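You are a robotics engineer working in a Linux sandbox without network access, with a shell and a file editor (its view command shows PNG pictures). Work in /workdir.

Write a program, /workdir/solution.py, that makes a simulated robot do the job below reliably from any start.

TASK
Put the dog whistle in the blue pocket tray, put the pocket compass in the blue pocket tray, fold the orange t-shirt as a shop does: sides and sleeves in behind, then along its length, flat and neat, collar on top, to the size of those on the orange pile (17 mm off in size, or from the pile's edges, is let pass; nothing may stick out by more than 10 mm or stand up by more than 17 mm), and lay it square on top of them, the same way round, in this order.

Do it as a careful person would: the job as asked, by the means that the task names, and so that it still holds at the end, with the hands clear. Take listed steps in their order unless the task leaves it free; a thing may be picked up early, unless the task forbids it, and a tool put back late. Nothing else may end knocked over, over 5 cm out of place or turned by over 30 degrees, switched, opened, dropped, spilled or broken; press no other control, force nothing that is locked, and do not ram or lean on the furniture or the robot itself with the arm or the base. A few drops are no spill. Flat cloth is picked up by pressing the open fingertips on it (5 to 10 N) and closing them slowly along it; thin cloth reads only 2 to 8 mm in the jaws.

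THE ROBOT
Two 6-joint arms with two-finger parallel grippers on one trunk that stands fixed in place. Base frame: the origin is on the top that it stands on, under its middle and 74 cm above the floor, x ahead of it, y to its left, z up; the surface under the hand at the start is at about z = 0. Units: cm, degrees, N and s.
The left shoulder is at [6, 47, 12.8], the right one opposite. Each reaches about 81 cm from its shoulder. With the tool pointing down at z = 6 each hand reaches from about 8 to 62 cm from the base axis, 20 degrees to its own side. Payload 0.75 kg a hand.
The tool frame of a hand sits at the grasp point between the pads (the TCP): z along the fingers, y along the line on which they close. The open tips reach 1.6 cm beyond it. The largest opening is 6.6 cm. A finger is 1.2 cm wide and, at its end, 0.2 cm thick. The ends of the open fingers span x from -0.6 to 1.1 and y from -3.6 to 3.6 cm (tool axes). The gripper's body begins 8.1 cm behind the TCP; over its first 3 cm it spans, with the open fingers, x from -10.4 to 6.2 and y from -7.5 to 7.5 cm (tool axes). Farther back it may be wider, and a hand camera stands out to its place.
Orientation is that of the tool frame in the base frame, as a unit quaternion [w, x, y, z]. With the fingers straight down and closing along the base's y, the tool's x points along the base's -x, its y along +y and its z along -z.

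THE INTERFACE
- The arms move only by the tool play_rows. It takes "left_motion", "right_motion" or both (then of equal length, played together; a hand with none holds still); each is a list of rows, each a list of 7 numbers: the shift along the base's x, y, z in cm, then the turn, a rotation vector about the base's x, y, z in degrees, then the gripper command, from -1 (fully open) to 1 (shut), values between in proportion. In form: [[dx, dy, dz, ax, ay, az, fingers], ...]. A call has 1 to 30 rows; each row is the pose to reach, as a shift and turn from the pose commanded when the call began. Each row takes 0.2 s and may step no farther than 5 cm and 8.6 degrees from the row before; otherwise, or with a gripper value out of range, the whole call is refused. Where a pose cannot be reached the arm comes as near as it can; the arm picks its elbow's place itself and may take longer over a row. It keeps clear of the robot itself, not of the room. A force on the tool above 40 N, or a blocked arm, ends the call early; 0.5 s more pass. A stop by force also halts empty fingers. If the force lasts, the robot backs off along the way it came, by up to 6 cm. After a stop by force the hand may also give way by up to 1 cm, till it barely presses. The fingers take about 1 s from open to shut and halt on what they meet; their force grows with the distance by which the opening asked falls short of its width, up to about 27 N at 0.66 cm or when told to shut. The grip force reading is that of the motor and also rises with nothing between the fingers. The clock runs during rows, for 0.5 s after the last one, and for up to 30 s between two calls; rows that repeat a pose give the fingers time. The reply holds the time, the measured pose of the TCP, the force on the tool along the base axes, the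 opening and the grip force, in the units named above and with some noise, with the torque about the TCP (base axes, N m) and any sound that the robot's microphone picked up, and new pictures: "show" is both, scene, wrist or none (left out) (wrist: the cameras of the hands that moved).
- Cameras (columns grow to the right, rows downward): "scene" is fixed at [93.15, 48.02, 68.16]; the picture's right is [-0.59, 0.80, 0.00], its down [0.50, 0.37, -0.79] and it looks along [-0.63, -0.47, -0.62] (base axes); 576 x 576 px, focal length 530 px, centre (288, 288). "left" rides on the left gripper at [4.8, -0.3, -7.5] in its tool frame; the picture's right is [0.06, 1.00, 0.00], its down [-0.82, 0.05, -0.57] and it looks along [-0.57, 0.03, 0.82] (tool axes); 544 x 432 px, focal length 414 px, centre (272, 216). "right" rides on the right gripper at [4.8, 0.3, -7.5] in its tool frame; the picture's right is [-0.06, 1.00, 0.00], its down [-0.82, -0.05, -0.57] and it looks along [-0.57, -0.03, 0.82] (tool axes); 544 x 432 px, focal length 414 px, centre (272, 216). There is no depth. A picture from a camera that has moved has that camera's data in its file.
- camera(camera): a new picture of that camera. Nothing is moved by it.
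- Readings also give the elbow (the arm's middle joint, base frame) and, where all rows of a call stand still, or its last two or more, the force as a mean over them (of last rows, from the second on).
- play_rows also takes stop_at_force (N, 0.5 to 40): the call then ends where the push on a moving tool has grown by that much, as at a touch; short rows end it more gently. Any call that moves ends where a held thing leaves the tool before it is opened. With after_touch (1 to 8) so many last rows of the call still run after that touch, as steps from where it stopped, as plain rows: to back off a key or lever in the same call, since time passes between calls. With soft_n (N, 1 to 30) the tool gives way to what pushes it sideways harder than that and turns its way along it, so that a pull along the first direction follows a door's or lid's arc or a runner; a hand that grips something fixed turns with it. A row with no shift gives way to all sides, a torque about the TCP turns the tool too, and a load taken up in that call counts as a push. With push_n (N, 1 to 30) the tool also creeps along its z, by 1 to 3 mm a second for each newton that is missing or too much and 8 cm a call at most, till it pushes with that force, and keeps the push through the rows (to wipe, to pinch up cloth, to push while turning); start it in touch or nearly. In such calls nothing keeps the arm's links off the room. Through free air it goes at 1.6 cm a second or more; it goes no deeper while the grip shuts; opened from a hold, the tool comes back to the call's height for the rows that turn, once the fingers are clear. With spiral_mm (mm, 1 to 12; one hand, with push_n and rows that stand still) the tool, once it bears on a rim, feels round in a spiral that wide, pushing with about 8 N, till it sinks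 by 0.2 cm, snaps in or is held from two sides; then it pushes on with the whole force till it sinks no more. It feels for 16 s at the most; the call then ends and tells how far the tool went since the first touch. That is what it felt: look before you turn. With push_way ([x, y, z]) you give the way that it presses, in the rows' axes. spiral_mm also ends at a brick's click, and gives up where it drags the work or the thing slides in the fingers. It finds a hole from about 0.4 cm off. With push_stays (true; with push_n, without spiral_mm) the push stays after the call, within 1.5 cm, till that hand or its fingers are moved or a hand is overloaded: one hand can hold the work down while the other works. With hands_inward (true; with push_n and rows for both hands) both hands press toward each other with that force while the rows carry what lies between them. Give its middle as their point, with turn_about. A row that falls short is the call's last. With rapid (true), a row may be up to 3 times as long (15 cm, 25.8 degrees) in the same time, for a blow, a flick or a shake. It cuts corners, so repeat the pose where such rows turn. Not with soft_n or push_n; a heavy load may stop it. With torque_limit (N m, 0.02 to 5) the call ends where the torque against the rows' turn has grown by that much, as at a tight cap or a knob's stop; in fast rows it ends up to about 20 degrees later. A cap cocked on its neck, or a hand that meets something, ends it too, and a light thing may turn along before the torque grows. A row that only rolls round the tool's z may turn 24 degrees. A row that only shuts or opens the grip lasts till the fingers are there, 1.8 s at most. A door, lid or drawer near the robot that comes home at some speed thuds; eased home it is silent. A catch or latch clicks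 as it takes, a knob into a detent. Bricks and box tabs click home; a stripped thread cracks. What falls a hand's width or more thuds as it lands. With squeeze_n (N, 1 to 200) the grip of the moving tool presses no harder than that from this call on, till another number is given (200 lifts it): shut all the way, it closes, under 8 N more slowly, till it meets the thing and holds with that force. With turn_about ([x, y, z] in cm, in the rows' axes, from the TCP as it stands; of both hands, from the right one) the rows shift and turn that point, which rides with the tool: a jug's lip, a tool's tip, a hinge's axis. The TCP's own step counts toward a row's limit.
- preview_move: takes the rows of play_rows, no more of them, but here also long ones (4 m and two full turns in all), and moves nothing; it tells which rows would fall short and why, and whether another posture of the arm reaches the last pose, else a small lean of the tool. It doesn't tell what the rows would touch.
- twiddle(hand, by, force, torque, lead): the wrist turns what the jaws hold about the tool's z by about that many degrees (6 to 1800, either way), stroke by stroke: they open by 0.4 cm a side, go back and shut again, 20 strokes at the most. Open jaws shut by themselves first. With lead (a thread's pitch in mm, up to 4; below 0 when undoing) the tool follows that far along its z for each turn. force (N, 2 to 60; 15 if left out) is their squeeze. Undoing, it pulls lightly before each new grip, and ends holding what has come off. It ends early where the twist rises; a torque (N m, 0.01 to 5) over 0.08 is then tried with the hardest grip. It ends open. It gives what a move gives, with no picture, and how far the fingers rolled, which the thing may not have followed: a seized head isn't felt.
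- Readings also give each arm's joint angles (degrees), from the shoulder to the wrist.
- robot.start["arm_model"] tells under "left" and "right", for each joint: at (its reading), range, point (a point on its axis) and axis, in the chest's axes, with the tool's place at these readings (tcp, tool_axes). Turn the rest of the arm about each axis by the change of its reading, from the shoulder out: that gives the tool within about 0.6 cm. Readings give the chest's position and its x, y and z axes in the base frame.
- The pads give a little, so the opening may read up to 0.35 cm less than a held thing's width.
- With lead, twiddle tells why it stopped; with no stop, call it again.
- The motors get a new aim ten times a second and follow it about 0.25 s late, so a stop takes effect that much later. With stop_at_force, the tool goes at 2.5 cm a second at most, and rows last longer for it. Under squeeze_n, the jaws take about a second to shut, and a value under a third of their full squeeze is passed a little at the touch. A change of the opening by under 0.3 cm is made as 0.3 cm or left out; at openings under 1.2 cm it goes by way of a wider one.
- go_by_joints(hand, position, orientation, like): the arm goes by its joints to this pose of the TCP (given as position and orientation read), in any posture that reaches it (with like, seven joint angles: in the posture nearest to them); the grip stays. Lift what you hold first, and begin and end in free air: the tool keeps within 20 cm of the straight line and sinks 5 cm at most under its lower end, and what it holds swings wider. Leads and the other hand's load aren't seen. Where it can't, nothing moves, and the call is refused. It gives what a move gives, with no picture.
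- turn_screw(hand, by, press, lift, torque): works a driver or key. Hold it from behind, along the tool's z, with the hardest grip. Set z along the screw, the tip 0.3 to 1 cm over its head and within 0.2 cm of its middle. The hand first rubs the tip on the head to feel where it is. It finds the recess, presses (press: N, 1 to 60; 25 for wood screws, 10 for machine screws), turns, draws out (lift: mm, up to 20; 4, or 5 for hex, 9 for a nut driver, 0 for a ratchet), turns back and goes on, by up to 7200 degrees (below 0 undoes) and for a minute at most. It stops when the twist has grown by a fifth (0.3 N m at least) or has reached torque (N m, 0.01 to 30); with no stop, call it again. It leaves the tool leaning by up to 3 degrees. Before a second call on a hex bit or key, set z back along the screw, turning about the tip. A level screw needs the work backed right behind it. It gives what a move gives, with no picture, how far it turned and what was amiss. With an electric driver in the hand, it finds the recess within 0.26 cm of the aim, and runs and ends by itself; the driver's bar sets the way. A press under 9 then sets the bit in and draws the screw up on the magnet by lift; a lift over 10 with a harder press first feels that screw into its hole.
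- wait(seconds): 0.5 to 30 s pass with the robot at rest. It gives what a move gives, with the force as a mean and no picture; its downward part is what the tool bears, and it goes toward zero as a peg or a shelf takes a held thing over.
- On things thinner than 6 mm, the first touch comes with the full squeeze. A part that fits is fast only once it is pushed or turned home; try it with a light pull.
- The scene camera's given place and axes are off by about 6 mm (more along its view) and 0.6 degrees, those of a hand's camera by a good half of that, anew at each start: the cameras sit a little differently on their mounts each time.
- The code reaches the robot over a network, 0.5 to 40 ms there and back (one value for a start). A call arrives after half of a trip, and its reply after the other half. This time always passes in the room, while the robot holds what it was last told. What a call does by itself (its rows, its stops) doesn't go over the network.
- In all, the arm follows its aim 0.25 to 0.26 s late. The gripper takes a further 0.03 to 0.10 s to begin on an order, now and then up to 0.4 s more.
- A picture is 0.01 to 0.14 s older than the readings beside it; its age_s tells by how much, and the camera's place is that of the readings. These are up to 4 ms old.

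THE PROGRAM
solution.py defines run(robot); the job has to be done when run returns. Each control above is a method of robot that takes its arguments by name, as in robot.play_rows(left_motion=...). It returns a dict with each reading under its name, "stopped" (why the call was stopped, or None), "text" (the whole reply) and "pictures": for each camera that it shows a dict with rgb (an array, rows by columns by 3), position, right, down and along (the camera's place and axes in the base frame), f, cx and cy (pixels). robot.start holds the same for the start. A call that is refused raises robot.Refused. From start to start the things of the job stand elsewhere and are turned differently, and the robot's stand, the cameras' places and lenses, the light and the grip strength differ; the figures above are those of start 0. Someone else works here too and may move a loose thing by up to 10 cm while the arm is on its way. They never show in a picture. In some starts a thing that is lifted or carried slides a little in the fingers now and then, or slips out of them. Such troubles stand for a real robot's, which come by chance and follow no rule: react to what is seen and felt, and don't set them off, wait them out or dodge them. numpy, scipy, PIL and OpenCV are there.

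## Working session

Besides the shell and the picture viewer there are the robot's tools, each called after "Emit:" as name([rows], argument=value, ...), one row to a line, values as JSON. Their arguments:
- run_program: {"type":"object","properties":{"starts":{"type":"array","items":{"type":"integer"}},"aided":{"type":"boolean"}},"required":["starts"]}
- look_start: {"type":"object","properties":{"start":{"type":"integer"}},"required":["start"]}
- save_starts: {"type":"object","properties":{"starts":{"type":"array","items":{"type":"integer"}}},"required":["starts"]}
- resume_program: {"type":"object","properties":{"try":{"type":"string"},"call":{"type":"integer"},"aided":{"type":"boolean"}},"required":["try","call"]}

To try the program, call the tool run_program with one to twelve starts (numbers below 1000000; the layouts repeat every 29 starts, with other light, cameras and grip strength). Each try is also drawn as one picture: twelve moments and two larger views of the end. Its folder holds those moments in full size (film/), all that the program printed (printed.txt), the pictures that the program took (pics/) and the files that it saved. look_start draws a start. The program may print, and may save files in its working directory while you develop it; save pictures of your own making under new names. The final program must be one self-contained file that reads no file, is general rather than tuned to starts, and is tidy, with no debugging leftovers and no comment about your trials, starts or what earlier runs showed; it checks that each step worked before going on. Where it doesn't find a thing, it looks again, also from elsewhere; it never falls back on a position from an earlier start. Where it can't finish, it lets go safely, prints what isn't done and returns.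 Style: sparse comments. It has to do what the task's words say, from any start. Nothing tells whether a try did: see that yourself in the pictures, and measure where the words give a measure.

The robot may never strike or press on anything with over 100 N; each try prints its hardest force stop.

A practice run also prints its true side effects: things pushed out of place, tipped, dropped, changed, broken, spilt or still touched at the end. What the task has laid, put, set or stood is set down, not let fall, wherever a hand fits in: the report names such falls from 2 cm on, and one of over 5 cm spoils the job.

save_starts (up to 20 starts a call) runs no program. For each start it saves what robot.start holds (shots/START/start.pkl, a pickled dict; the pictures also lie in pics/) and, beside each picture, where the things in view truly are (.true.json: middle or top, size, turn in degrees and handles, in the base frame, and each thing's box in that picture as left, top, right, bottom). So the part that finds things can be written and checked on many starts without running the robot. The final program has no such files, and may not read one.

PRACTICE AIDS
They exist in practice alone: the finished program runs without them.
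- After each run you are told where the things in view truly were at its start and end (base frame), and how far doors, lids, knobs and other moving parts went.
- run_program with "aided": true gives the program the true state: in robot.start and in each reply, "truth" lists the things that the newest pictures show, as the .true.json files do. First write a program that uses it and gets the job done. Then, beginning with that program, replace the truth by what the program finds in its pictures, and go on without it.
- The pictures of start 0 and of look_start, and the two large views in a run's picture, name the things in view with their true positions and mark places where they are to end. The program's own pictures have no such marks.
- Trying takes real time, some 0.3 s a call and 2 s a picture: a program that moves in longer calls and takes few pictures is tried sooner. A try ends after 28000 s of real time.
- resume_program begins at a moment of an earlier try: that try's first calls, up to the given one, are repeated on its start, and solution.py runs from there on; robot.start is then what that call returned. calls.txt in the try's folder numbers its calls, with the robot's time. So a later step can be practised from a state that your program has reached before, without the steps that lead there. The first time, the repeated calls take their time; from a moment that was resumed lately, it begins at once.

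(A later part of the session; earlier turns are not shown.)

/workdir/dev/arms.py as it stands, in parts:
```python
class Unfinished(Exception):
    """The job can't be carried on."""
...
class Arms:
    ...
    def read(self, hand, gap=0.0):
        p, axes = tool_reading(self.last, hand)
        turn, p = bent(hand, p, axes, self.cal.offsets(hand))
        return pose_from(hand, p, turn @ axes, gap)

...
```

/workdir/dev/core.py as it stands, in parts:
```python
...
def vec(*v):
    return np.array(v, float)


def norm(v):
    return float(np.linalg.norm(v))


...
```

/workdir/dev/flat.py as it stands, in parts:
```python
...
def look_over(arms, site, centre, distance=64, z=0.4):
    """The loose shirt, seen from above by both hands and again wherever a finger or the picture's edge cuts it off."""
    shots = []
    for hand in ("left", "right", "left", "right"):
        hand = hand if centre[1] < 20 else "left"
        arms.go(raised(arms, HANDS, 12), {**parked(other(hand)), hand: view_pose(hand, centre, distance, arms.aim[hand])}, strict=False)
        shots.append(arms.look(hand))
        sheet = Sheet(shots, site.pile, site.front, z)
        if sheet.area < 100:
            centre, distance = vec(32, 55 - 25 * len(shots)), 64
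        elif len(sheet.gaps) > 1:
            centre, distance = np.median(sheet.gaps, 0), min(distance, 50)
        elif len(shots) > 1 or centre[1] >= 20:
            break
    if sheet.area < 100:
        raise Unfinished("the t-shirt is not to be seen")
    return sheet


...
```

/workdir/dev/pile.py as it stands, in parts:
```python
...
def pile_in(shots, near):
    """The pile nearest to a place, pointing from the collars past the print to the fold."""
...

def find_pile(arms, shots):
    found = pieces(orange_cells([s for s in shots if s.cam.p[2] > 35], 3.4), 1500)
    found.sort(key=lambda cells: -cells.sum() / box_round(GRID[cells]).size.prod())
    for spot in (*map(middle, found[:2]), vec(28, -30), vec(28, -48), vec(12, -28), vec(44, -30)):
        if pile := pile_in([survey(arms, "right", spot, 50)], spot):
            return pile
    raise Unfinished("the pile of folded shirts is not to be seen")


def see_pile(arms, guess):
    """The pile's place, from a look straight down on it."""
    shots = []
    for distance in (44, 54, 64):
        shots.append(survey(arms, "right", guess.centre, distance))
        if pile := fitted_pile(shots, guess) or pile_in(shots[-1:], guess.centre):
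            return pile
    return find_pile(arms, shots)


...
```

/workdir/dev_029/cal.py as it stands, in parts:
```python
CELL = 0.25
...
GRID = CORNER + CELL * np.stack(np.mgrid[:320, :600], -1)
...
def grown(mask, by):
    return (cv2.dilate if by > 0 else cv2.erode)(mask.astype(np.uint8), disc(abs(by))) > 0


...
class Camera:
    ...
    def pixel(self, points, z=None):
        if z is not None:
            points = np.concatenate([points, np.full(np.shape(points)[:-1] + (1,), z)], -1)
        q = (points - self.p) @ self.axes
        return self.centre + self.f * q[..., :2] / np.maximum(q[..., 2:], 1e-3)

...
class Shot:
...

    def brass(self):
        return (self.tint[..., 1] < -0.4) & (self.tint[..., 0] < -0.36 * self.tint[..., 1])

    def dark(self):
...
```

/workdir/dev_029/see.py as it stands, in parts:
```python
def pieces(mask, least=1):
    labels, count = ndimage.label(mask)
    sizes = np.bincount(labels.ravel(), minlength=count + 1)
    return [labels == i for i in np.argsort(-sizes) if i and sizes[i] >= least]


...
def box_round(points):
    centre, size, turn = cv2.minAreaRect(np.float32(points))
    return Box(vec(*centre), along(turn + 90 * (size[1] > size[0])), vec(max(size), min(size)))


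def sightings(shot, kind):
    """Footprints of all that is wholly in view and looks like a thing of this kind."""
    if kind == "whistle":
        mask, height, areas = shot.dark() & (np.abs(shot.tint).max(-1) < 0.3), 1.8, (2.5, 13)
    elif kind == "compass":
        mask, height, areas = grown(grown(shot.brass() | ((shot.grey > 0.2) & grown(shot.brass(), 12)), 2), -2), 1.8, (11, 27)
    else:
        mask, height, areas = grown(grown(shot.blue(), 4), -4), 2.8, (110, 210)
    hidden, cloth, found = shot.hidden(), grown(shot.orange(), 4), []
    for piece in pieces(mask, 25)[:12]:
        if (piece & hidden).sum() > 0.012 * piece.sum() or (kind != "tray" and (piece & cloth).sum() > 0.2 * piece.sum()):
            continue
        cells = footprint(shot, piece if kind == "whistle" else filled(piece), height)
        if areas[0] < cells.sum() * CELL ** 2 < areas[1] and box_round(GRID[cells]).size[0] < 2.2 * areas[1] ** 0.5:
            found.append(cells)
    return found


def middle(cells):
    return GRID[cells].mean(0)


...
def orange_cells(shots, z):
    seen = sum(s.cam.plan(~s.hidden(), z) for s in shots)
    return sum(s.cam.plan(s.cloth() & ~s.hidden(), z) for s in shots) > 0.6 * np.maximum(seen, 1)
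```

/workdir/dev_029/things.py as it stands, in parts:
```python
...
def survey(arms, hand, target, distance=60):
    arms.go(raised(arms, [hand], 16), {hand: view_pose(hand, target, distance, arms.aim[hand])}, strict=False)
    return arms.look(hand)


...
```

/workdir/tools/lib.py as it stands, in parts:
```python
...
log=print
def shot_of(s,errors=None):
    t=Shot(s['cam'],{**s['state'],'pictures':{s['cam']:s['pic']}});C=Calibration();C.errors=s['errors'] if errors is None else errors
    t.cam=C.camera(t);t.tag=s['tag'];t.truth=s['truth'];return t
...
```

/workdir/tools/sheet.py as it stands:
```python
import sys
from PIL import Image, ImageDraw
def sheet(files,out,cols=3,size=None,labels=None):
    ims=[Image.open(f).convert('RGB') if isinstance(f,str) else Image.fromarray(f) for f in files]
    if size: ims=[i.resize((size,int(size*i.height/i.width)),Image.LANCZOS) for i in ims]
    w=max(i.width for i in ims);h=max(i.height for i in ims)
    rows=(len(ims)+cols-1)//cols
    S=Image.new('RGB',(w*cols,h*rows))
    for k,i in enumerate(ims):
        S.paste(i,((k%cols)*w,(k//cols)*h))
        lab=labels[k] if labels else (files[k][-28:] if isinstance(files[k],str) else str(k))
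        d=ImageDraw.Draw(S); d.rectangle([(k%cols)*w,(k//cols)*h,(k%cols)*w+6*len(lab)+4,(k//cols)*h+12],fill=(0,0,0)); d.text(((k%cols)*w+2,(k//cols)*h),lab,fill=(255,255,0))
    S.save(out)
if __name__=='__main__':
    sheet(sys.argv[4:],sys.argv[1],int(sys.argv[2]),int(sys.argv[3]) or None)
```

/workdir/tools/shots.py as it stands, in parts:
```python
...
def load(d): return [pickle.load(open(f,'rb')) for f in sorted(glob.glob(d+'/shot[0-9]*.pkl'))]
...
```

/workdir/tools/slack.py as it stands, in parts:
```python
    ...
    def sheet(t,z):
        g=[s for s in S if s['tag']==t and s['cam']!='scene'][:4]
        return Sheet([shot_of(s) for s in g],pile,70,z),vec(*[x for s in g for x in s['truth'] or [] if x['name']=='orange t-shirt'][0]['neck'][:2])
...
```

View /workdir/view/a.png

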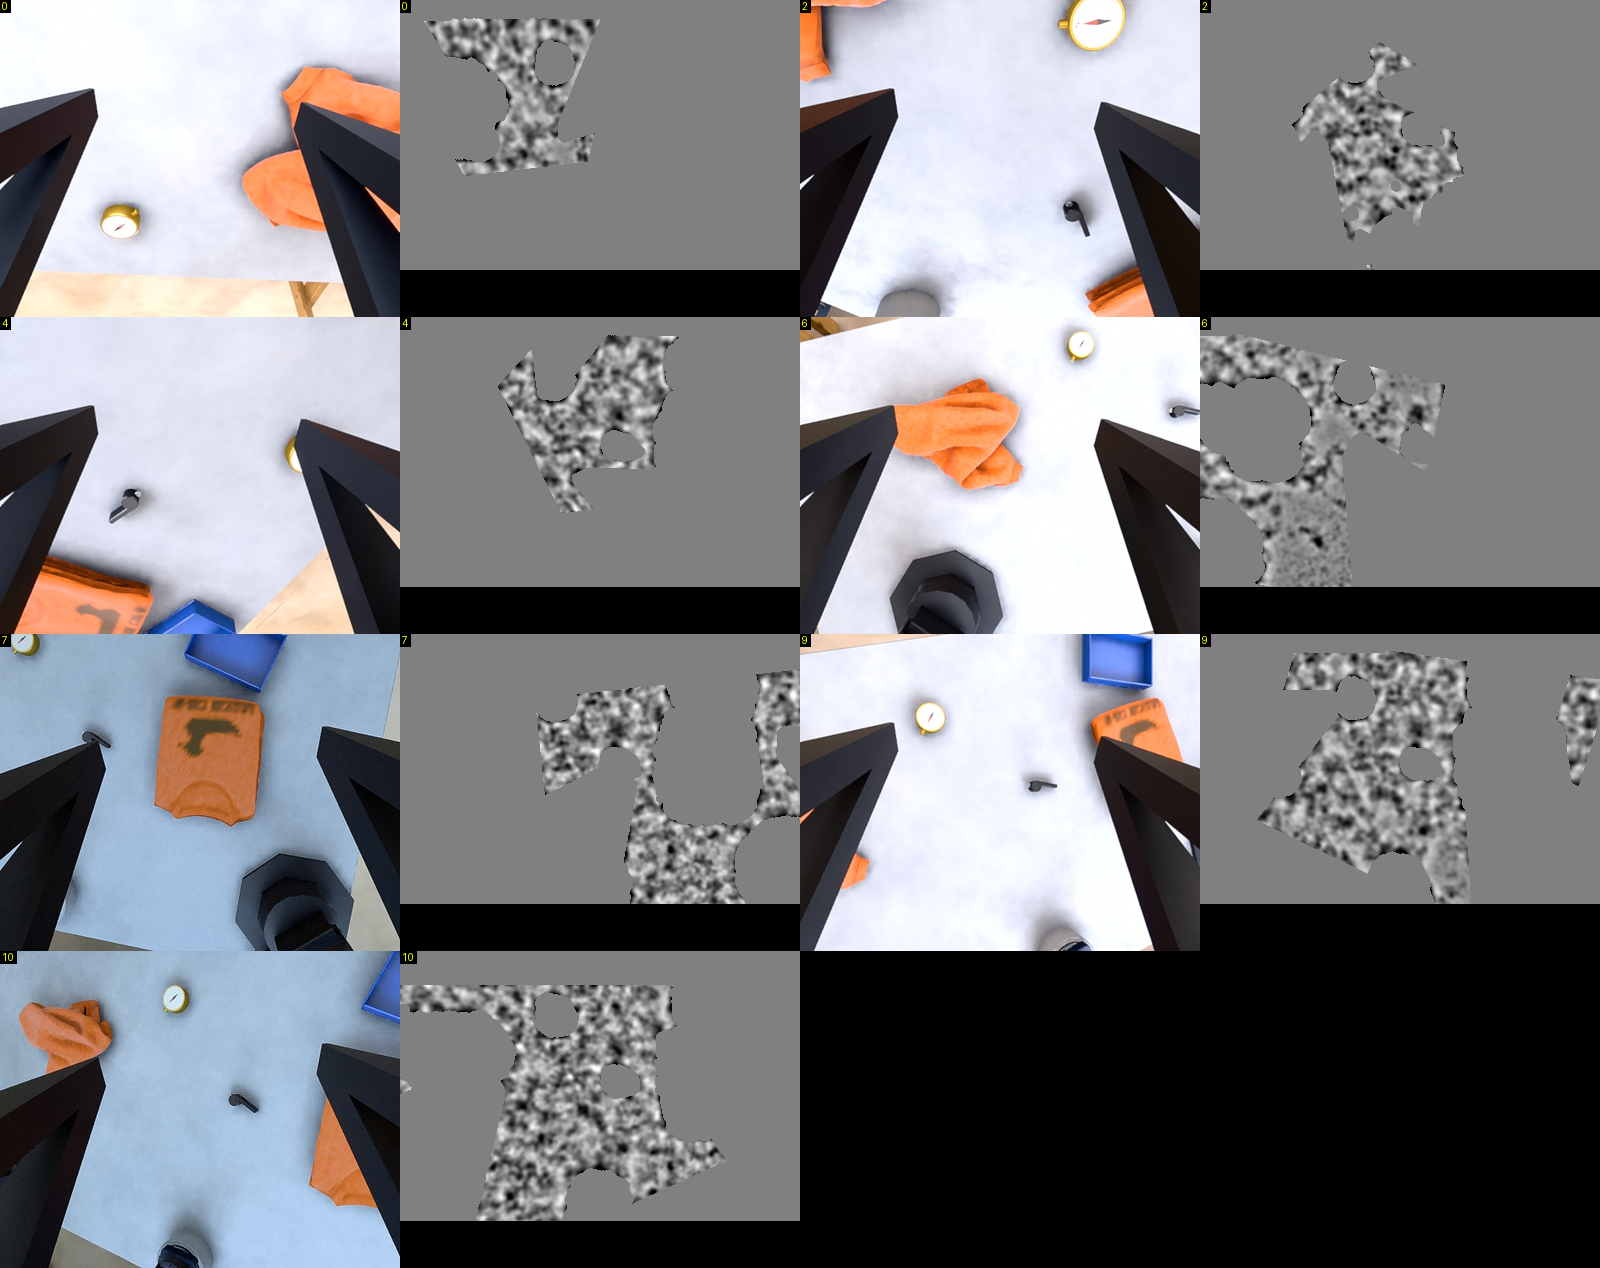

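View /workdir/view/b.png

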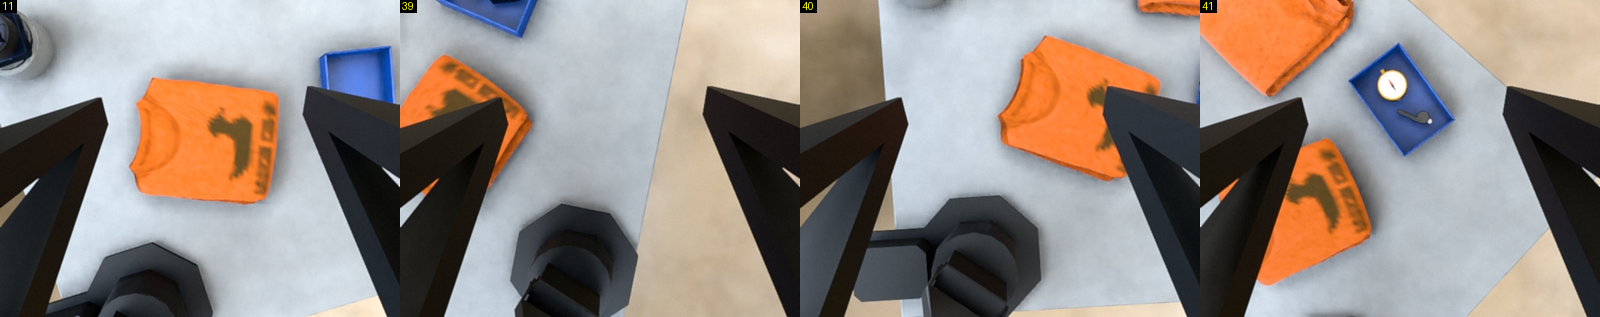

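```bash
cd /workdir; cp -r dev dev_030; cd dev; python - <<'E'
def sub(f,a,b):
    s=open(f).read();assert s.count(a)==1,(f,a,s.count(a));open(f,'w').write(s.replace(a,b))
sub('cal.py','''    def brass(self):
        return (self.tint[..., 1] < -0.4) & (self.tint[..., 0] < -0.36 * self.tint[..., 1])
''','''    def brass(self, least=0.4):
        return (self.tint[..., 1] < -least) & (self.tint[..., 0] < -0.36 * self.tint[..., 1])
''')
sub('see.py','''        mask, height, areas = grown(grown(shot.brass() | ((shot.grey > 0.2) & grown(shot.brass(), 12)), 2), -2), 1.8, (11, 27)
''','''        rim = ndimage.binary_propagation(shot.brass(), mask=grown(shot.brass(0.13), 1)) & shot.brass(0.13)
        mask, height, areas = grown(grown(rim | ((shot.grey > 0.2) & grown(shot.brass(), 12)), 2), -2), 1.8, (11, 27)
''')
sub('flat.py','np.median(sheet.gaps, 0)','np.median(sheet.gaps[:-1], 0)')
s=open('pile.py').read()
a=s.index('def find_pile');b=s.index('def see_pile')
s=s[:a]+'''def find_pile(arms, shots):
    """Looks straight down on each patch of orange, the most oblong first, and then on the rest of the table."""
    shots, tried = [s for s in shots if s.cam.p[2] > 35], [vec(-99, 0)]
    for _ in range(9):
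        found = sorted(pieces(orange_cells(shots, 3.4), 1500), key=lambda cells: -cells.sum() / box_round(GRID[cells]).size.prod())
        spots = [*map(middle, found[:2]), vec(28, -30), vec(28, -48), vec(12, -28), vec(44, -30), vec(24, -8)]
        if not (spots := [p for p in spots if np.linalg.norm(tried - p, axis=1).min() > 3]):
            break
        tried.append(spots[0])
        shots.append(survey(arms, "right", spots[0], 50))
        if pile := pile_in(shots[-1:], spots[0]):
            return pile
    raise Unfinished("the pile of folded shirts is not to be seen")


'''+s[b:]
open('pile.py','w').write(s)
E
cd ..; cat > /tmp/c.py <<'E'
exec(open('/workdir/tools/lib.py').read())
new=sightings
exec(open('/workdir/dev_030/see.py').read().split('def sightings')[1].join(['def old','']).split('def middle')[0])
for d in [x for r in sys.argv[1].split('+') for x in sorted(glob.glob(f'/workdir/runs/{r}_start*'))]:
    L=[re.match(r'   shot (\d+) (\w+) (\w+)',l) for l in open(d+'/log.txt')];L=[(int(m[1]),m[2],m[3]) for m in L if m]
    js=[j for j,c,t in L if t=='cal1' and j in(3,8,9,10)]+[j for j,c,t in L if t=='stow2'][:1]+([19] if d.endswith('108') else [])
    err=pickle.load(open(d+f'/shot{js[-1]:03d}.pkl','rb'))['errors'];out=[];res=[]
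    for j in js:
        s=shot_of(pickle.load(open(d+f'/shot{j:03d}.pkl','rb')),err)
        res.append([[(middle(c),c.sum()*CELL**2) for c in f(s,'compass') if middle(c)[0]<60] for f in (old,new)])
    P=[p for r in res for f in r for p,a in f];ref=np.median(P,0) if P else 0
    print(d[-7:].ljust(8),' | '.join('/'.join(','.join('%.0f:%.1f'%(a,norm(p-ref)) for p,a in f) or '--' for f in r).ljust(14) for r in res),flush=True)
E
export OMP_NUM_THREADS=1; python /tmp/c.py 030+027 > /tmp/c1 & python /tmp/c.py 029+028 > /tmp/c2; wait; cat /tmp/c1 /tmp/c2
```

```text
tart101  16:0.3/17:0.3  | 14:0.2/14:0.3  | 11:0.6/11:0.6  | 15:0.4/16:0.4  | 19:0.2/20:0.2 
tart102  16:0.3/16:0.3  | 16:0.2/16:0.2  | 15:0.3/15:0.4  | 11:0.7/12:0.8  | 19:0.1/20:0.1 
tart103  13:0.4/13:0.4  | --/12:0.4      | 12:0.5/13:0.5  | --/--          | 18:0.3/18:0.3 
tart104  12:0.3/12:0.3  | 13:0.2/13:0.2  | --/--          | --/--          | 18:0.5/18:0.5 
tart105  13:0.6/13:0.6  | 14:0.5/14:0.5  | 12:0.5/14:0.4  | 15:0.1/15:0.1  | 18:0.1/18:0.1 
tart106  --/--          | 16:0.0/16:0.0  | 16:0.2/16:0.2  | 14:0.4/18:0.1  | 19:0.0/19:0.0 
tart107  --/--          | 12:0.1/13:0.1  | --/--          | 11:0.5/11:0.5  | 19:0.4/19:0.4 
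tart108  --/--          | --/--          | --/18:0.0      | --/--          | --/--          | --/--         
tart109  16:0.2/17:0.2  | 14:0.3/16:0.3  | 14:0.3/14:0.3  | 13:0.6/13:0.6  | 19:0.0/20:0.0 
tart110  13:0.4/13:0.4  | 15:0.3/16:0.4  | 17:0.1/20:0.1  | 12:0.6/12:0.6  | 19:0.2/19:0.2 
tart111  --/--          | --/--          | --/--          | --/--          | 19:0.0/19:0.0 
tart112  --/--          | 15:0.1/15:0.1  | --/--          | --/--          | 18:0.1/18:0.1 
start29  --/--          | 13:0.1/13:0.1  | --/--          | --/--          | 18:0.1/18:0.1 
start30  --/--          | 13:0.5/13:0.5  | 13:0.4/13:0.4  | --/--          | 19:0.0/19:0.0 
start31  --/--          | 15:0.2/16:0.3  | 14:0.3/15:0.4  | 16:0.3/17:0.3  | 19:0.0/19:0.0 
start32  17:0.0/18:0.0  | --/--          | --/12:0.6      | 12:0.5/12:0.5  | 19:0.0/19:0.0 
start34  --/--          | 15:0.3/15:0.3  | 15:0.2/17:0.0  | 14:0.4/15:0.4  | 18:0.0/18:0.0 
start37  14:0.3/14:0.3  | 15:0.0/15:0.0  | 16:0.2/17:0.2  | 12:0.5/12:0.5  | 19:0.3/19:0.3 
start38  13:0.3/13:0.3  | 16:0.3/17:0.3  | 14:0.3/14:0.3  | 11:0.5/11:0.5  | 18:0.1/18:0.1 
start39  --/--          | 14:0.0/14:0.0  | 11:0.4/11:0.4  | --/--          | 18:0.3/18:0.3 
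start40  12:0.6/12:0.6  | 14:0.3/14:0.3  | 16:0.1/17:0.1  | --/--          | 19:0.3/19:0.3 
start41  14:0.3/14:0.3  | --/--          | --/--          | --/--          | 19:0.3/19:0.3 
start49  --/--          | 14:0.1/14:0.1  | 16:0.2/16:0.3  | 17:0.3/20:0.1  | 19:0.1/20:0.1 
start56  --/--          | 24:37.0,12:0.7/24:37.0,12:0.7 | --/--          | 15:0.4/15:0.4  | 19:0.4/19:0.4 
tart100  13:0.5/13:0.5  | 16:0.1/16:0.1  | 14:0.5/15:0.4  | 16:0.0/16:0.0  | 19:0.1/19:0.1 
start33  17:0.1/18:0.1  | 13:0.2/14:0.2  | 12:0.6/13:0.4  | 16:0.1/18:0.1  | 19:0.2/19:0.2 
start35  --/--          | 13:0.5/13:0.6  | 14:0.2/14:0.2  | 13:0.6/14:0.6  | 18:0.2/19:0.2 
start36  16:0.1/16:0.1  | 15:0.2/16:0.2  | --/11:0.7      | 12:0.6/12:0.6  | 19:0.1/19:0.1 
start48  --/--          | --/--          | --/--          | --/--          | 18:0.0/18:0.0 
start57  18:0.0/19:0.1  | 14:0.3/14:0.3  | 16:0.2/16:0.2  | 18:0.1/18:0.1  | 19:0.0/20:0.0 
start59  --/--          | 13:0.3/13:0.3  | 14:0.1/14:0.1  | --/--          | 19:0.3/20:0.4 
start61  17:0.1/17:0.1  | 16:0.1/16:0.2  | 12:0.5/12:0.5  | --/--          | 19:0.1/19:0.1 
start71  16:0.2/17:0.2  | 15:0.0/15:0.0  | 14:0.4/14:0.4  | 16:0.1/17:0.1  | 19:0.2/20:0.2 
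start72  14:0.3/14:0.3  | 15:0.4/16:0.4  | 14:0.5/14:0.5  | 13:0.2/13:0.2  | 19:0.1/19:0.1 
start76  18:0.1/18:0.1  | 16:0.1/17:0.1  | --/11:0.8      | 18:0.1/18:0.1  | 19:0.1/19:0.1 
start81  15:0.2/15:0.2  | 14:0.7/15:0.7  | --/--          | 12:0.5/12:0.5  | 19:0.2/19:0.2 
start42  15:0.3/15:0.3  | 15:0.1/16:0.2  | 15:0.5/16:0.5  | 16:0.0/16:0.1  | 19:0.2/19:0.3 
start43  14:0.4/14:0.4  | 14:0.2/14:0.2  | 12:0.4/12:0.4  | 12:0.5/12:0.5  | 19:0.2/19:0.2 
start44  14:0.4/14:0.4  | 16:0.1/16:0.1  | 13:0.4/13:0.4  | --/--          | 19:0.1/19:0.1 
start45  14:0.4/14:0.4  | 16:0.2/16:0.2  | 11:0.4/11:0.4  | 14:0.3/14:0.3  | 19:0.4/19:0.4 
start46  --/--          | --/--          | --/--          | --/--          | 19:0.0/19:0.0 
start47  15:0.4/15:0.4  | --/12:0.8      | 11:0.6/12:0.6  | 16:0.1/16:0.1  | 19:0.2/19:0.1 
start50  --/--          | 12:0.1/12:0.1  | --/--          | 14:0.4/14:0.4  | 18:0.4/18:0.4 
start51  16:0.3/17:0.2  | 15:0.2/16:0.2  | 14:0.3/14:0.3  | --/19:0.1      | 19:0.0/19:0.0 
start52  16:0.0/16:0.0  | 16:0.2/16:0.2  | --/--          | 13:0.4/14:0.4  | 19:0.2/19:0.2 
start53  --/--          | 14:0.1/16:0.2  | --/--          | --/--          | 18:0.1/18:0.1 
start54  --/--          | --/--          | --/17:0.1      | --/--          | 18:0.0/18:0.0 
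start55  --/--          | 13:0.4/13:0.4  | 14:0.2/14:0.2  | 12:0.7/12:0.7  | 19:0.2/19:0.2 
```

```bash
cd /workdir; export OMP_NUM_THREADS=1; for k in 111 102 101; do echo == $k; grep '^\*' runs/030_start$k/log.txt | grep -v -E 'lie Lie|see_tray|in_tray' | cut -c1-150 | tail -22; done; python tools/lays.py view/a.png 6 030 101,102,105,107,109,111,112 all
```

```text
== 111
* t=270.1 right_edge Sheet(area 1072 ink 0) Lie([56.9 -0.6] -180) -> (-8.4 -7.4)
* t=270.1 as_half Sheet(area 1072 ink 0) -> Lie([56.9 -0.6] -180)
* t=270.1 right_edge Sheet(area 1072 ink 0) Lie([56.9 -0.6] -180) -> (-8.4 -7.4)
* t=270.1 fold_left Sheet(area 1072 ink 0) Lie([56.9 -0.6] -180) -> None
* t=286.6 look_over [34.3 -1. ] 56 1.0 -> Sheet(area 692 ink 0)
* t=298.6 as_strip Sheet(area 692 ink 0) -> Box([34.4 -0.5] 179 [43.9 17. ])
* t=298.6 fold_length Sheet(area 692 ink 0) Box([34.4 -0.5] 179 [43.9 17. ]) -> None
* t=316.0 look_over [44.3 -1. ] 46 1.5 -> Sheet(area 333 ink 0)
* t=324.2 as_packet Sheet(area 333 ink 0) -> Box([45.  -1.1] 178 [21.1 16.5])
* t=325.3 see_pile Box([ 31.  -52.5] -3 [22.9 18.9]) -> Box([ 31.  -52.4] -3 [22.9 18.9])
* t=328.6 slide_pile Box([ 31.  -52.4] -3 [22.9 18.9]) Box([20.2 -0.2] -3 [22.9 18.9]) (Box([ 51.2 -47.3] 77 [15.2 10.3]) Box([45.  -1.1] 178 [21.1 16
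* t=343.8 see_pile Box([20.2 -0.2] -3 [22.9 18.9]) -> Box([20.8 -0.4] -3 [22.9 18.9])
* t=328.6 bring_pile Box([ 31.  -52.4] -3 [22.9 18.9]) Box([20.2 -0.2] -3 [22.9 18.9]) (Box([ 51.2 -47.3] 77 [15.2 10.3]) Box([45.  -1.1] 178 [21.1 16
* t=347.2 lay_on_pile Sheet(area 333 ink 0) Box([45.  -1.1] 178 [21.1 16.5]) Box([20.8  0.2] -3 [22.9 18.9]) 0.4 -> None
* t=370.0 misfit Box([20.8  0.2] -3 [22.9 18.9]) -> -0.8
* stereo piled -0.81
* t=378.8 slide_pile Box([20.8 -0.4] -3 [22.9 18.9]) Box([ 31.1 -53. ] -3 [22.9 18.9]) (Box([ 51.2 -47.3] 77 [15.2 10.3])) 6 True -> None
* t=378.8 slide_stack Box([20.8 -0.4] -3 [22.9 18.9]) [ 31.  -52.5] Box([ 51.2 -47.3] 77 [15.2 10.3]) -> Box([ 32.  -49.5] -3 [22.9 18.9])
* t=398.9 pat_down Box([ 32.  -49.5] -3 [22.9 18.9]) -> None
* t=414.6 misfit Box([ 32.  -49.5] -3 [22.9 18.9]) -> -0.8
* stereo back -0.84
* t=421.5 give_up_hold -> None
== 102
* t=326.8 right_edge Sheet(area 1049 ink 0) Lie([56.4 -1.8] 178) -> (-8.4 -7.6)
* t=326.8 as_half Sheet(area 1049 ink 0) -> Lie([56.4 -1.8] 178)
* t=326.8 right_edge Sheet(area 1049 ink 0) Lie([56.4 -1.8] 178) -> (-8.4 -7.6)
* t=326.8 fold_left Sheet(area 1049 ink 0) Lie([56.4 -1.8] 178) -> None
* t=344.9 look_over [34.3 -1. ] 56 1.0 -> Sheet(area 709 ink 0)
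* t=357.0 as_strip Sheet(area 709 ink 0) -> Box([34.8 -0.6] 175 [43.9 17.6])
* t=357.0 fold_length Sheet(area 709 ink 0) Box([34.8 -0.6] 175 [43.9 17.6]) -> None
* t=375.3 look_over [44.3 -1. ] 46 1.5 -> Sheet(area 347 ink 0)
* t=384.4 as_packet Sheet(area 347 ink 0) -> Box([45.7 -1.6] 176 [20.9 17.4])
* t=385.6 see_pile Box([ 31.5 -31.1] 13 [22.9 18.9]) -> Box([ 31.5 -31.1] 13 [22.9 18.9])
* t=388.5 slide_pile Box([ 31.5 -31.1] 13 [22.9 18.9]) Box([20.3  0.3] 2 [22.9 18.9]) (Box([ 54.  -26.7] 99 [15.1 10.1]) Box([45.7 -1.6] 176 [20.9 17.
* t=401.7 see_pile Box([20.3  0.3] 2 [22.9 18.9]) -> Box([21.2  0.2] 3 [22.9 18.9])
* t=388.5 bring_pile Box([ 31.5 -31.1] 13 [22.9 18.9]) Box([20.3  0.3] 2 [22.9 18.9]) (Box([ 54.  -26.7] 99 [15.1 10.1]) Box([45.7 -1.6] 176 [20.9 17.
* t=405.1 lay_on_pile Sheet(area 347 ink 0) Box([45.7 -1.6] 176 [20.9 17.4]) Box([21.1  0.8] 3 [22.9 18.9]) 0.4 -> None
* t=428.0 misfit Box([21.1  0.8] 3 [22.9 18.9]) -> -0.7
* stereo piled -0.68
* t=436.4 slide_pile Box([21.2  0.2] 3 [22.9 18.9]) Box([ 31.6 -31.6] 3 [22.9 18.9]) (Box([ 54.  -26.7] 99 [15.1 10.1])) 6 True -> None
* t=436.4 slide_stack Box([21.2  0.2] 3 [22.9 18.9]) [ 31.5 -31.1] Box([ 54.  -26.7] 99 [15.1 10.1]) -> Box([ 31.8 -29.5] 3 [22.9 18.9])
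* t=453.5 pat_down Box([ 31.8 -29.5] 3 [22.9 18.9]) -> None
* t=470.1 misfit Box([ 31.8 -29.5] 3 [22.9 18.9]) -> -0.8
* stereo back -0.76
* t=477.0 give_up_hold -> None
== 101
* t=598.8 right_edge Sheet(area 1090 ink 0) Lie([56.7 -1.5] 176) -> (-8.2 -7.7)
* t=598.8 as_half Sheet(area 1090 ink 0) -> Lie([56.7 -1.5] 176)
* t=598.8 right_edge Sheet(area 1090 ink 0) Lie([56.7 -1.5] 176) -> (-8.2 -7.7)
* t=598.8 fold_left Sheet(area 1090 ink 0) Lie([56.7 -1.5] 176) -> None
* t=615.4 look_over [34.3 -0.3] 56 1.0 -> Sheet(area 683 ink 0)
* t=627.7 as_strip Sheet(area 683 ink 0) -> Box([33.9  0.2] 176 [44.3 16.8])
* t=627.7 fold_length Sheet(area 683 ink 0) Box([33.9  0.2] 176 [44.3 16.8]) -> None
* t=645.8 look_over [44.3 -0.3] 46 1.5 -> Sheet(area 334 ink 0)
* t=654.7 as_packet Sheet(area 334 ink 0) -> Box([45.1 -0.5] 176 [21.9 16.6])
* t=656.1 see_pile Box([ 15.9 -22.8] -18 [22.9 18.9]) -> Box([ 15.4 -22.3] -9 [22.9 18.9])
* t=659.1 slide_pile Box([ 15.4 -22.3] -9 [22.9 18.9]) Box([19.3  1.4] -10 [22.9 18.9]) (Box([ 39.  -37.2] 119 [15.1 10.1]) Box([45.1 -0.5] 176 [21.9 
* t=671.0 see_pile Box([19.3  1.4] -10 [22.9 18.9]) -> Box([19.5  1.6] -10 [22.9 18.9])
* t=659.1 bring_pile Box([ 15.4 -22.3] -9 [22.9 18.9]) Box([19.3  1.4] -10 [22.9 18.9]) (Box([ 39.  -37.2] 119 [15.1 10.1]) Box([45.1 -0.5] 176 [21.9 
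* t=674.4 lay_on_pile Sheet(area 334 ink 0) Box([45.1 -0.5] 176 [21.9 16.6]) Box([19.6  2.2] -10 [22.9 18.9]) 0.4 -> None
* t=698.3 misfit Box([19.6  2.2] -10 [22.9 18.9]) -> -0.9
* stereo piled -0.95
* t=707.3 slide_pile Box([19.5  1.6] -10 [22.9 18.9]) Box([ 15.9 -23.3] -10 [22.9 18.9]) (Box([ 39.  -37.2] 119 [15.1 10.1])) 6 True -> None
* t=707.3 slide_stack Box([19.5  1.6] -10 [22.9 18.9]) [ 15.9 -22.8] Box([ 39.  -37.2] 119 [15.1 10.1]) -> Box([ 16.2 -21.9] -10 [22.9 18.9])
* t=721.0 pat_down Box([ 16.2 -21.9] -10 [22.9 18.9]) -> None
* t=734.8 misfit Box([ 16.2 -21.9] -10 [22.9 18.9]) -> -0.8
* stereo back -0.78
* t=741.3 give_up_hold -> None
101 t402 piled 0.0               seen [-11.5  11.0  11.0  10.4  21.4   1.6   0.2] true [-11.5  11.0  11.0  10.4]
101 t698 piled -0.9              seen [-11.3  11.5  10.0  10.4  20.4   0.6   0.3] true [-11.3  11.5  10.0  10.4]
101 t735 back -0.8               seen [-11.8  11.0   9.8   9.8  19.6   0.5   0.2] true [-11.8  11.0   9.8   9.8]
102 t428 piled -0.7              seen [-10.0  11.9   8.4  10.6  19.0   0.4   0.1] true [-10.0  11.9   8.4  10.6]
102 t470 back -0.8               seen [-11.3  11.1   9.6  10.0  19.6   0.3   0.8] true [-11.3  11.1   9.6  10.0]
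105 t380 piled -0.8              seen [-10.3  11.0   9.9  10.4  20.3   0.7   0.1] true [-10.3  11.0   9.9  10.4]
105 t423 back 0.3                seen [-11.4  10.9  10.4   9.5  20.0   1.5   0.2] true [-11.4  10.9  10.4   9.5]
105 t1020 piled -0.7             seen [-11.9  11.0   9.0  10.5  19.5   0.5   0.2] true [-11.9  11.0   9.0  10.5]
105 t1061 back -0.7              seen [-11.8  11.0   9.4   9.5  19.0   0.3   0.4] true [-11.8  11.0   9.4   9.5]
107 t352 piled 0.4               seen [-11.4  11.4  11.3  10.2  21.5   0.7   0.0] true [-11.4  11.4  11.3  10.2]
107 t804 piled -0.5              seen [-11.4  11.1  10.5  10.3  20.9   0.7   0.1] true [-11.4  11.1  10.5  10.3]
107 t843 back -0.0               seen [-11.4  11.2  10.6   9.6  20.2   1.4   0.1] true [-11.4  11.2  10.6   9.6]
107 t1182 piled -0.7             seen [-11.4  11.3  10.3  10.2  20.5   0.6   0.2] true [-11.4  11.3  10.3  10.2]
107 t1219 back -0.8              seen [-11.7  11.3   9.4   9.5  19.0   0.4   0.1] true [-11.7  11.3   9.4   9.5]
109 t350 piled -0.2              seen [-11.6  11.2   9.6  11.0  20.6   0.4   0.6] true [-11.6  11.2   9.6  11.0]
109 t393 back -0.0               seen [-11.6  11.4   9.6  10.5  20.2   0.4   1.2] true [-11.6  11.4   9.6  10.5]
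109 t876 piled 0.4               seen [-13.5  11.0  11.0  10.5  21.5   0.8   0.2] true [-13.5  11.0  11.0  10.5]
109 t1136 piled -0.7             seen [-11.0  11.1  10.3  10.5  20.8   0.6   0.1] true [-11.0  11.1  10.3  10.5]
109 t1175 back -0.3              seen [-11.8  10.9  10.4   9.9  20.3   1.1   0.3] true [-11.8  10.9  10.4   9.9]
111 t370 piled -0.8              seen [-11.1  11.5   9.7  10.5  20.3   0.5   0.2] true [-11.1  11.5   9.7  10.5]
111 t415 back -0.8               seen [-11.5  11.2   9.6   9.1  18.7   0.4   0.2] true [-11.5  11.2   9.6   9.1]
112 t486 piled -1.4              seen [-11.8  11.4   9.5  10.2  19.8   0.4   0.2] true [-11.8  11.4   9.5  10.2]
112 t524 back -0.7               seen [-12.4  11.1   9.4   9.9  19.2   0.5   0.0] true [-12.4  11.1   9.4   9.9]
```

View /workdir/view/a.png

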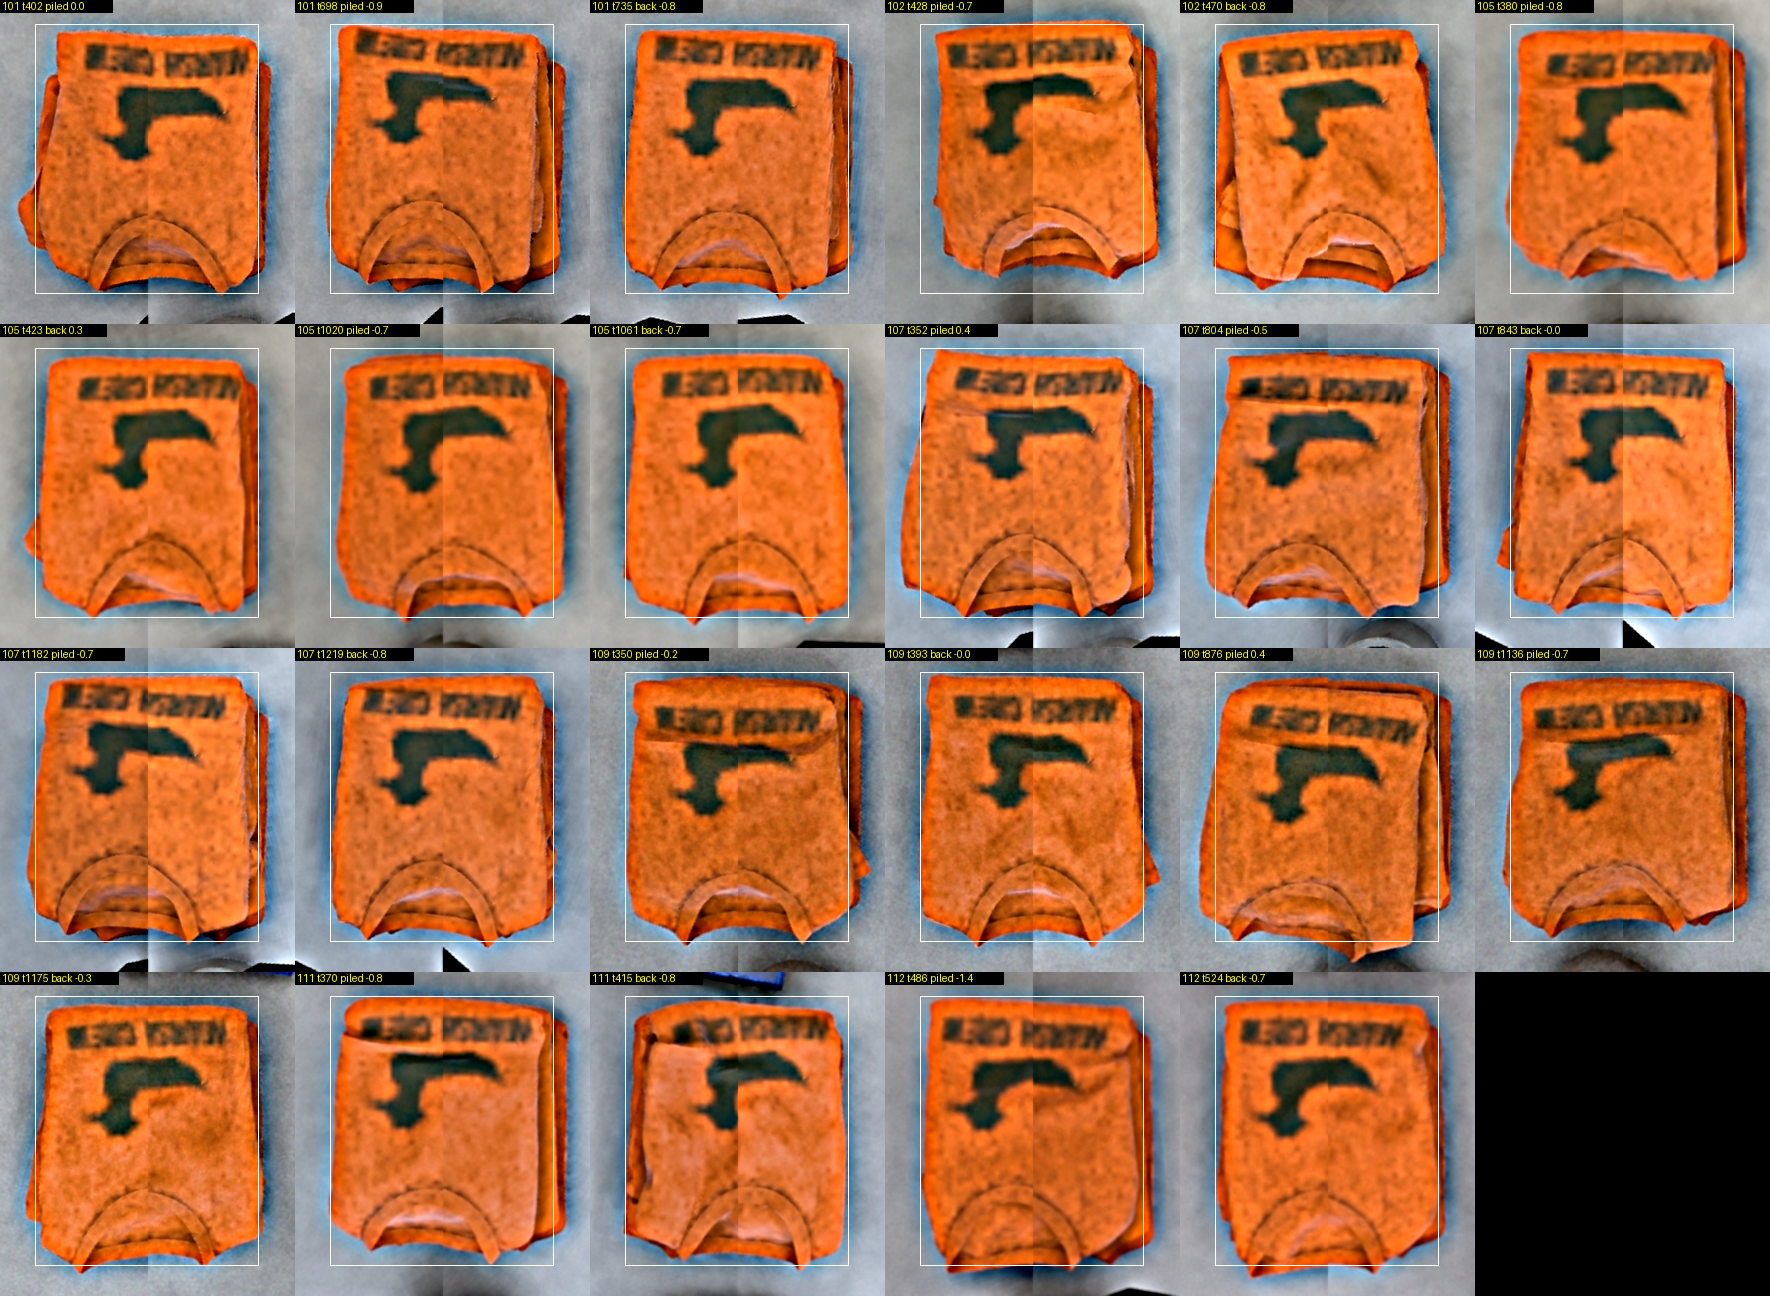

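```bash
cd /workdir; export OMP_NUM_THREADS=1; cat > /tmp/v.py <<'E'
exec(open('/workdir/tools/lib.py').read())
np.set_printoptions(precision=2)
ims=[];labs=[]
for d,js,P in (('030_start108',(19,10,9,2),(48.3,11)),('030_start111',(10,8),(27.7,-20.2)),('029_start48',(10,),None),('028_start46',(10,8),None),('028_start54',(10,),None)):
    d='/workdir/runs/'+d
    err=pickle.load(open(d+'/shot012.pkl','rb'))['errors']
    for j in js:
        raw=pickle.load(open(d+f'/shot{j:03d}.pkl','rb'));s=shot_of(raw,err)
        p=P or [t['centre'][:2] for t in pickle.load(open(d+'/shot008.pkl','rb'))['truth'] if 'compass' in t['name']][0]
        G=np.stack(np.mgrid[-4:4:.04,-4:4:.04],-1)+p
        u=s.cam.pixel(G,1.8).astype(np.float32);R=lambda x:cv2.remap(np.float32(x),u[...,0],u[...,1],cv2.INTER_LINEAR)
        b,r=R(s.tint[...,1]),R(s.tint[...,0])
        ims+=[np.uint8(R(s.rgb)),np.uint8(255*np.dstack([b<-.13,b<-.07,(b<-.07)&(r>-.36*b)]))];labs+=[d[-3:]+f' {j}']*2
contact(ims,'/workdir/view/a.png',8,None,labs)
E
python /tmp/v.py; cat tools/final.py; python tools/final.py view/b.png 5 030 101,102,103,105,106,107,109,110,111,112 back
```

```text
"""final.py OUT COLS RUN STARTS TAGREGEX: top view and height map of tagged stereo pairs, in the frame of the true pile (or packet)"""
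exec(open('/workdir/tools/lib.py').read())
def relief_on(shots,G,px,zs,win=0.6):
    ims=[]
    for s in shots:
        g=np.log(s.rgb.astype(np.float32).mean(-1)+4);k=s.cam.f/norm(s.cam.p-at(G.mean((0,1)),4))
        ims.append((blur(g,max(.5,.1*k))-blur(g,.5*k),(~s.hidden()).astype(np.float32)))
    vol=[]
    for z in zs:
        P=[]
        for s,(b,m) in zip(shots,ims):
            u=np.clip(s.cam.pixel(G,z),-9,9999).astype(np.float32)
            a=cv2.remap(b,u[...,0],u[...,1],cv2.INTER_LINEAR);w=cv2.remap(m,u[...,0],u[...,1],cv2.INTER_LINEAR)
            P.append(np.clip(a/(np.sqrt(blur(a*a,win/px))+1e-4),-2,2)*w)
        vol.append(sum(blur(P[i]*P[j],win/px) for i in range(len(P)) for j in range(i)))
    vol=np.array(vol);return zs[vol.argmax(0)],vol.max(0)
if __name__=='__main__':
    out,cols,run,starts,tag=sys.argv[1:6];ims=[];labs=[];px=.11
    for r in run.split('+'):
      for d in dirs(r,starts):
        S=load(d)
        for name in sorted({s['tag'] for s in S if re.search(tag,s['tag'])},key=lambda t:[s['tag'] for s in S].index(t)):
            g=[s for s in S if s['tag']==name];w=[s for s in g if s['cam']!='scene'][-2:]
            T=[t for s in g for t in s['truth'] or [] if t['name']=='orange t-shirt']
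            if len(w)<2: continue
            on=name not in('packet',);base=4.2*on
            if on:
                P=[t for s in g for t in s['truth'] or [] if t['name'].startswith('folded') and t['centre'][2]>2]
                box=Box(vec(*P[0]['centre'][:2]),along(P[0]['yaw']-90),PILE)
            else: box=Box(vec(*T[0]['centre'][:2]),vec(1,0),PILE)
            a,b=np.meshgrid(np.arange(16,-16,-px),np.arange(14,-14,-px),indexing='ij')
            G=box.centre+a[...,None]*box.axis+b[...,None]*left_of(box.axis)
            sh=[shot_of(s) for s in w];z,sc=relief_on(sh,G,px,np.arange(-.2,base+7,.2))
            im=[cv2.remap(s.rgb,*np.moveaxis(s.cam.pixel(G,base+1.5).astype(np.float32),-1,0),cv2.INTER_CUBIC) for s in sh[:2]]
            im=np.where((b>0)[...,None],*(im if sh[0].cam.p[1]>sh[1].cam.p[1] else im[::-1])).copy()
            c=cv2.applyColorMap(np.uint8(np.clip((z-base)/5,0,1)*255),cv2.COLORMAP_JET)[...,::-1].copy();c[sc<.2]=0
            q=np.int32([((14-s*9.45)/px,(16-t*11.45)/px) for s,t in((1,1),(1,-1),(-1,-1),(-1,1))])
            for i in(im,c): cv2.polylines(i,[q],True,(255,255,255) if i is c else (0,0,255))
            inner=(np.abs(a)<9)&(np.abs(b)<7.5)&(sc>.2)
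            ims+=[im,c];labs+=[d.split('/')[-1].replace('_start','/')+' '+name,f"top {T[0]['top_z']-base:.1f} med {np.median(z[inner])-base:.1f}" if T else '']
    contact(ims,out,int(cols),None,labs)
Traceback (most recent call last):
  File "/workdir/tools/final.py", line 29, in <module>
    box=Box(vec(*P[0]['centre'][:2]),along(P[0]['yaw']-90),PILE)
                 ~^^^
IndexError: list index out of range
```

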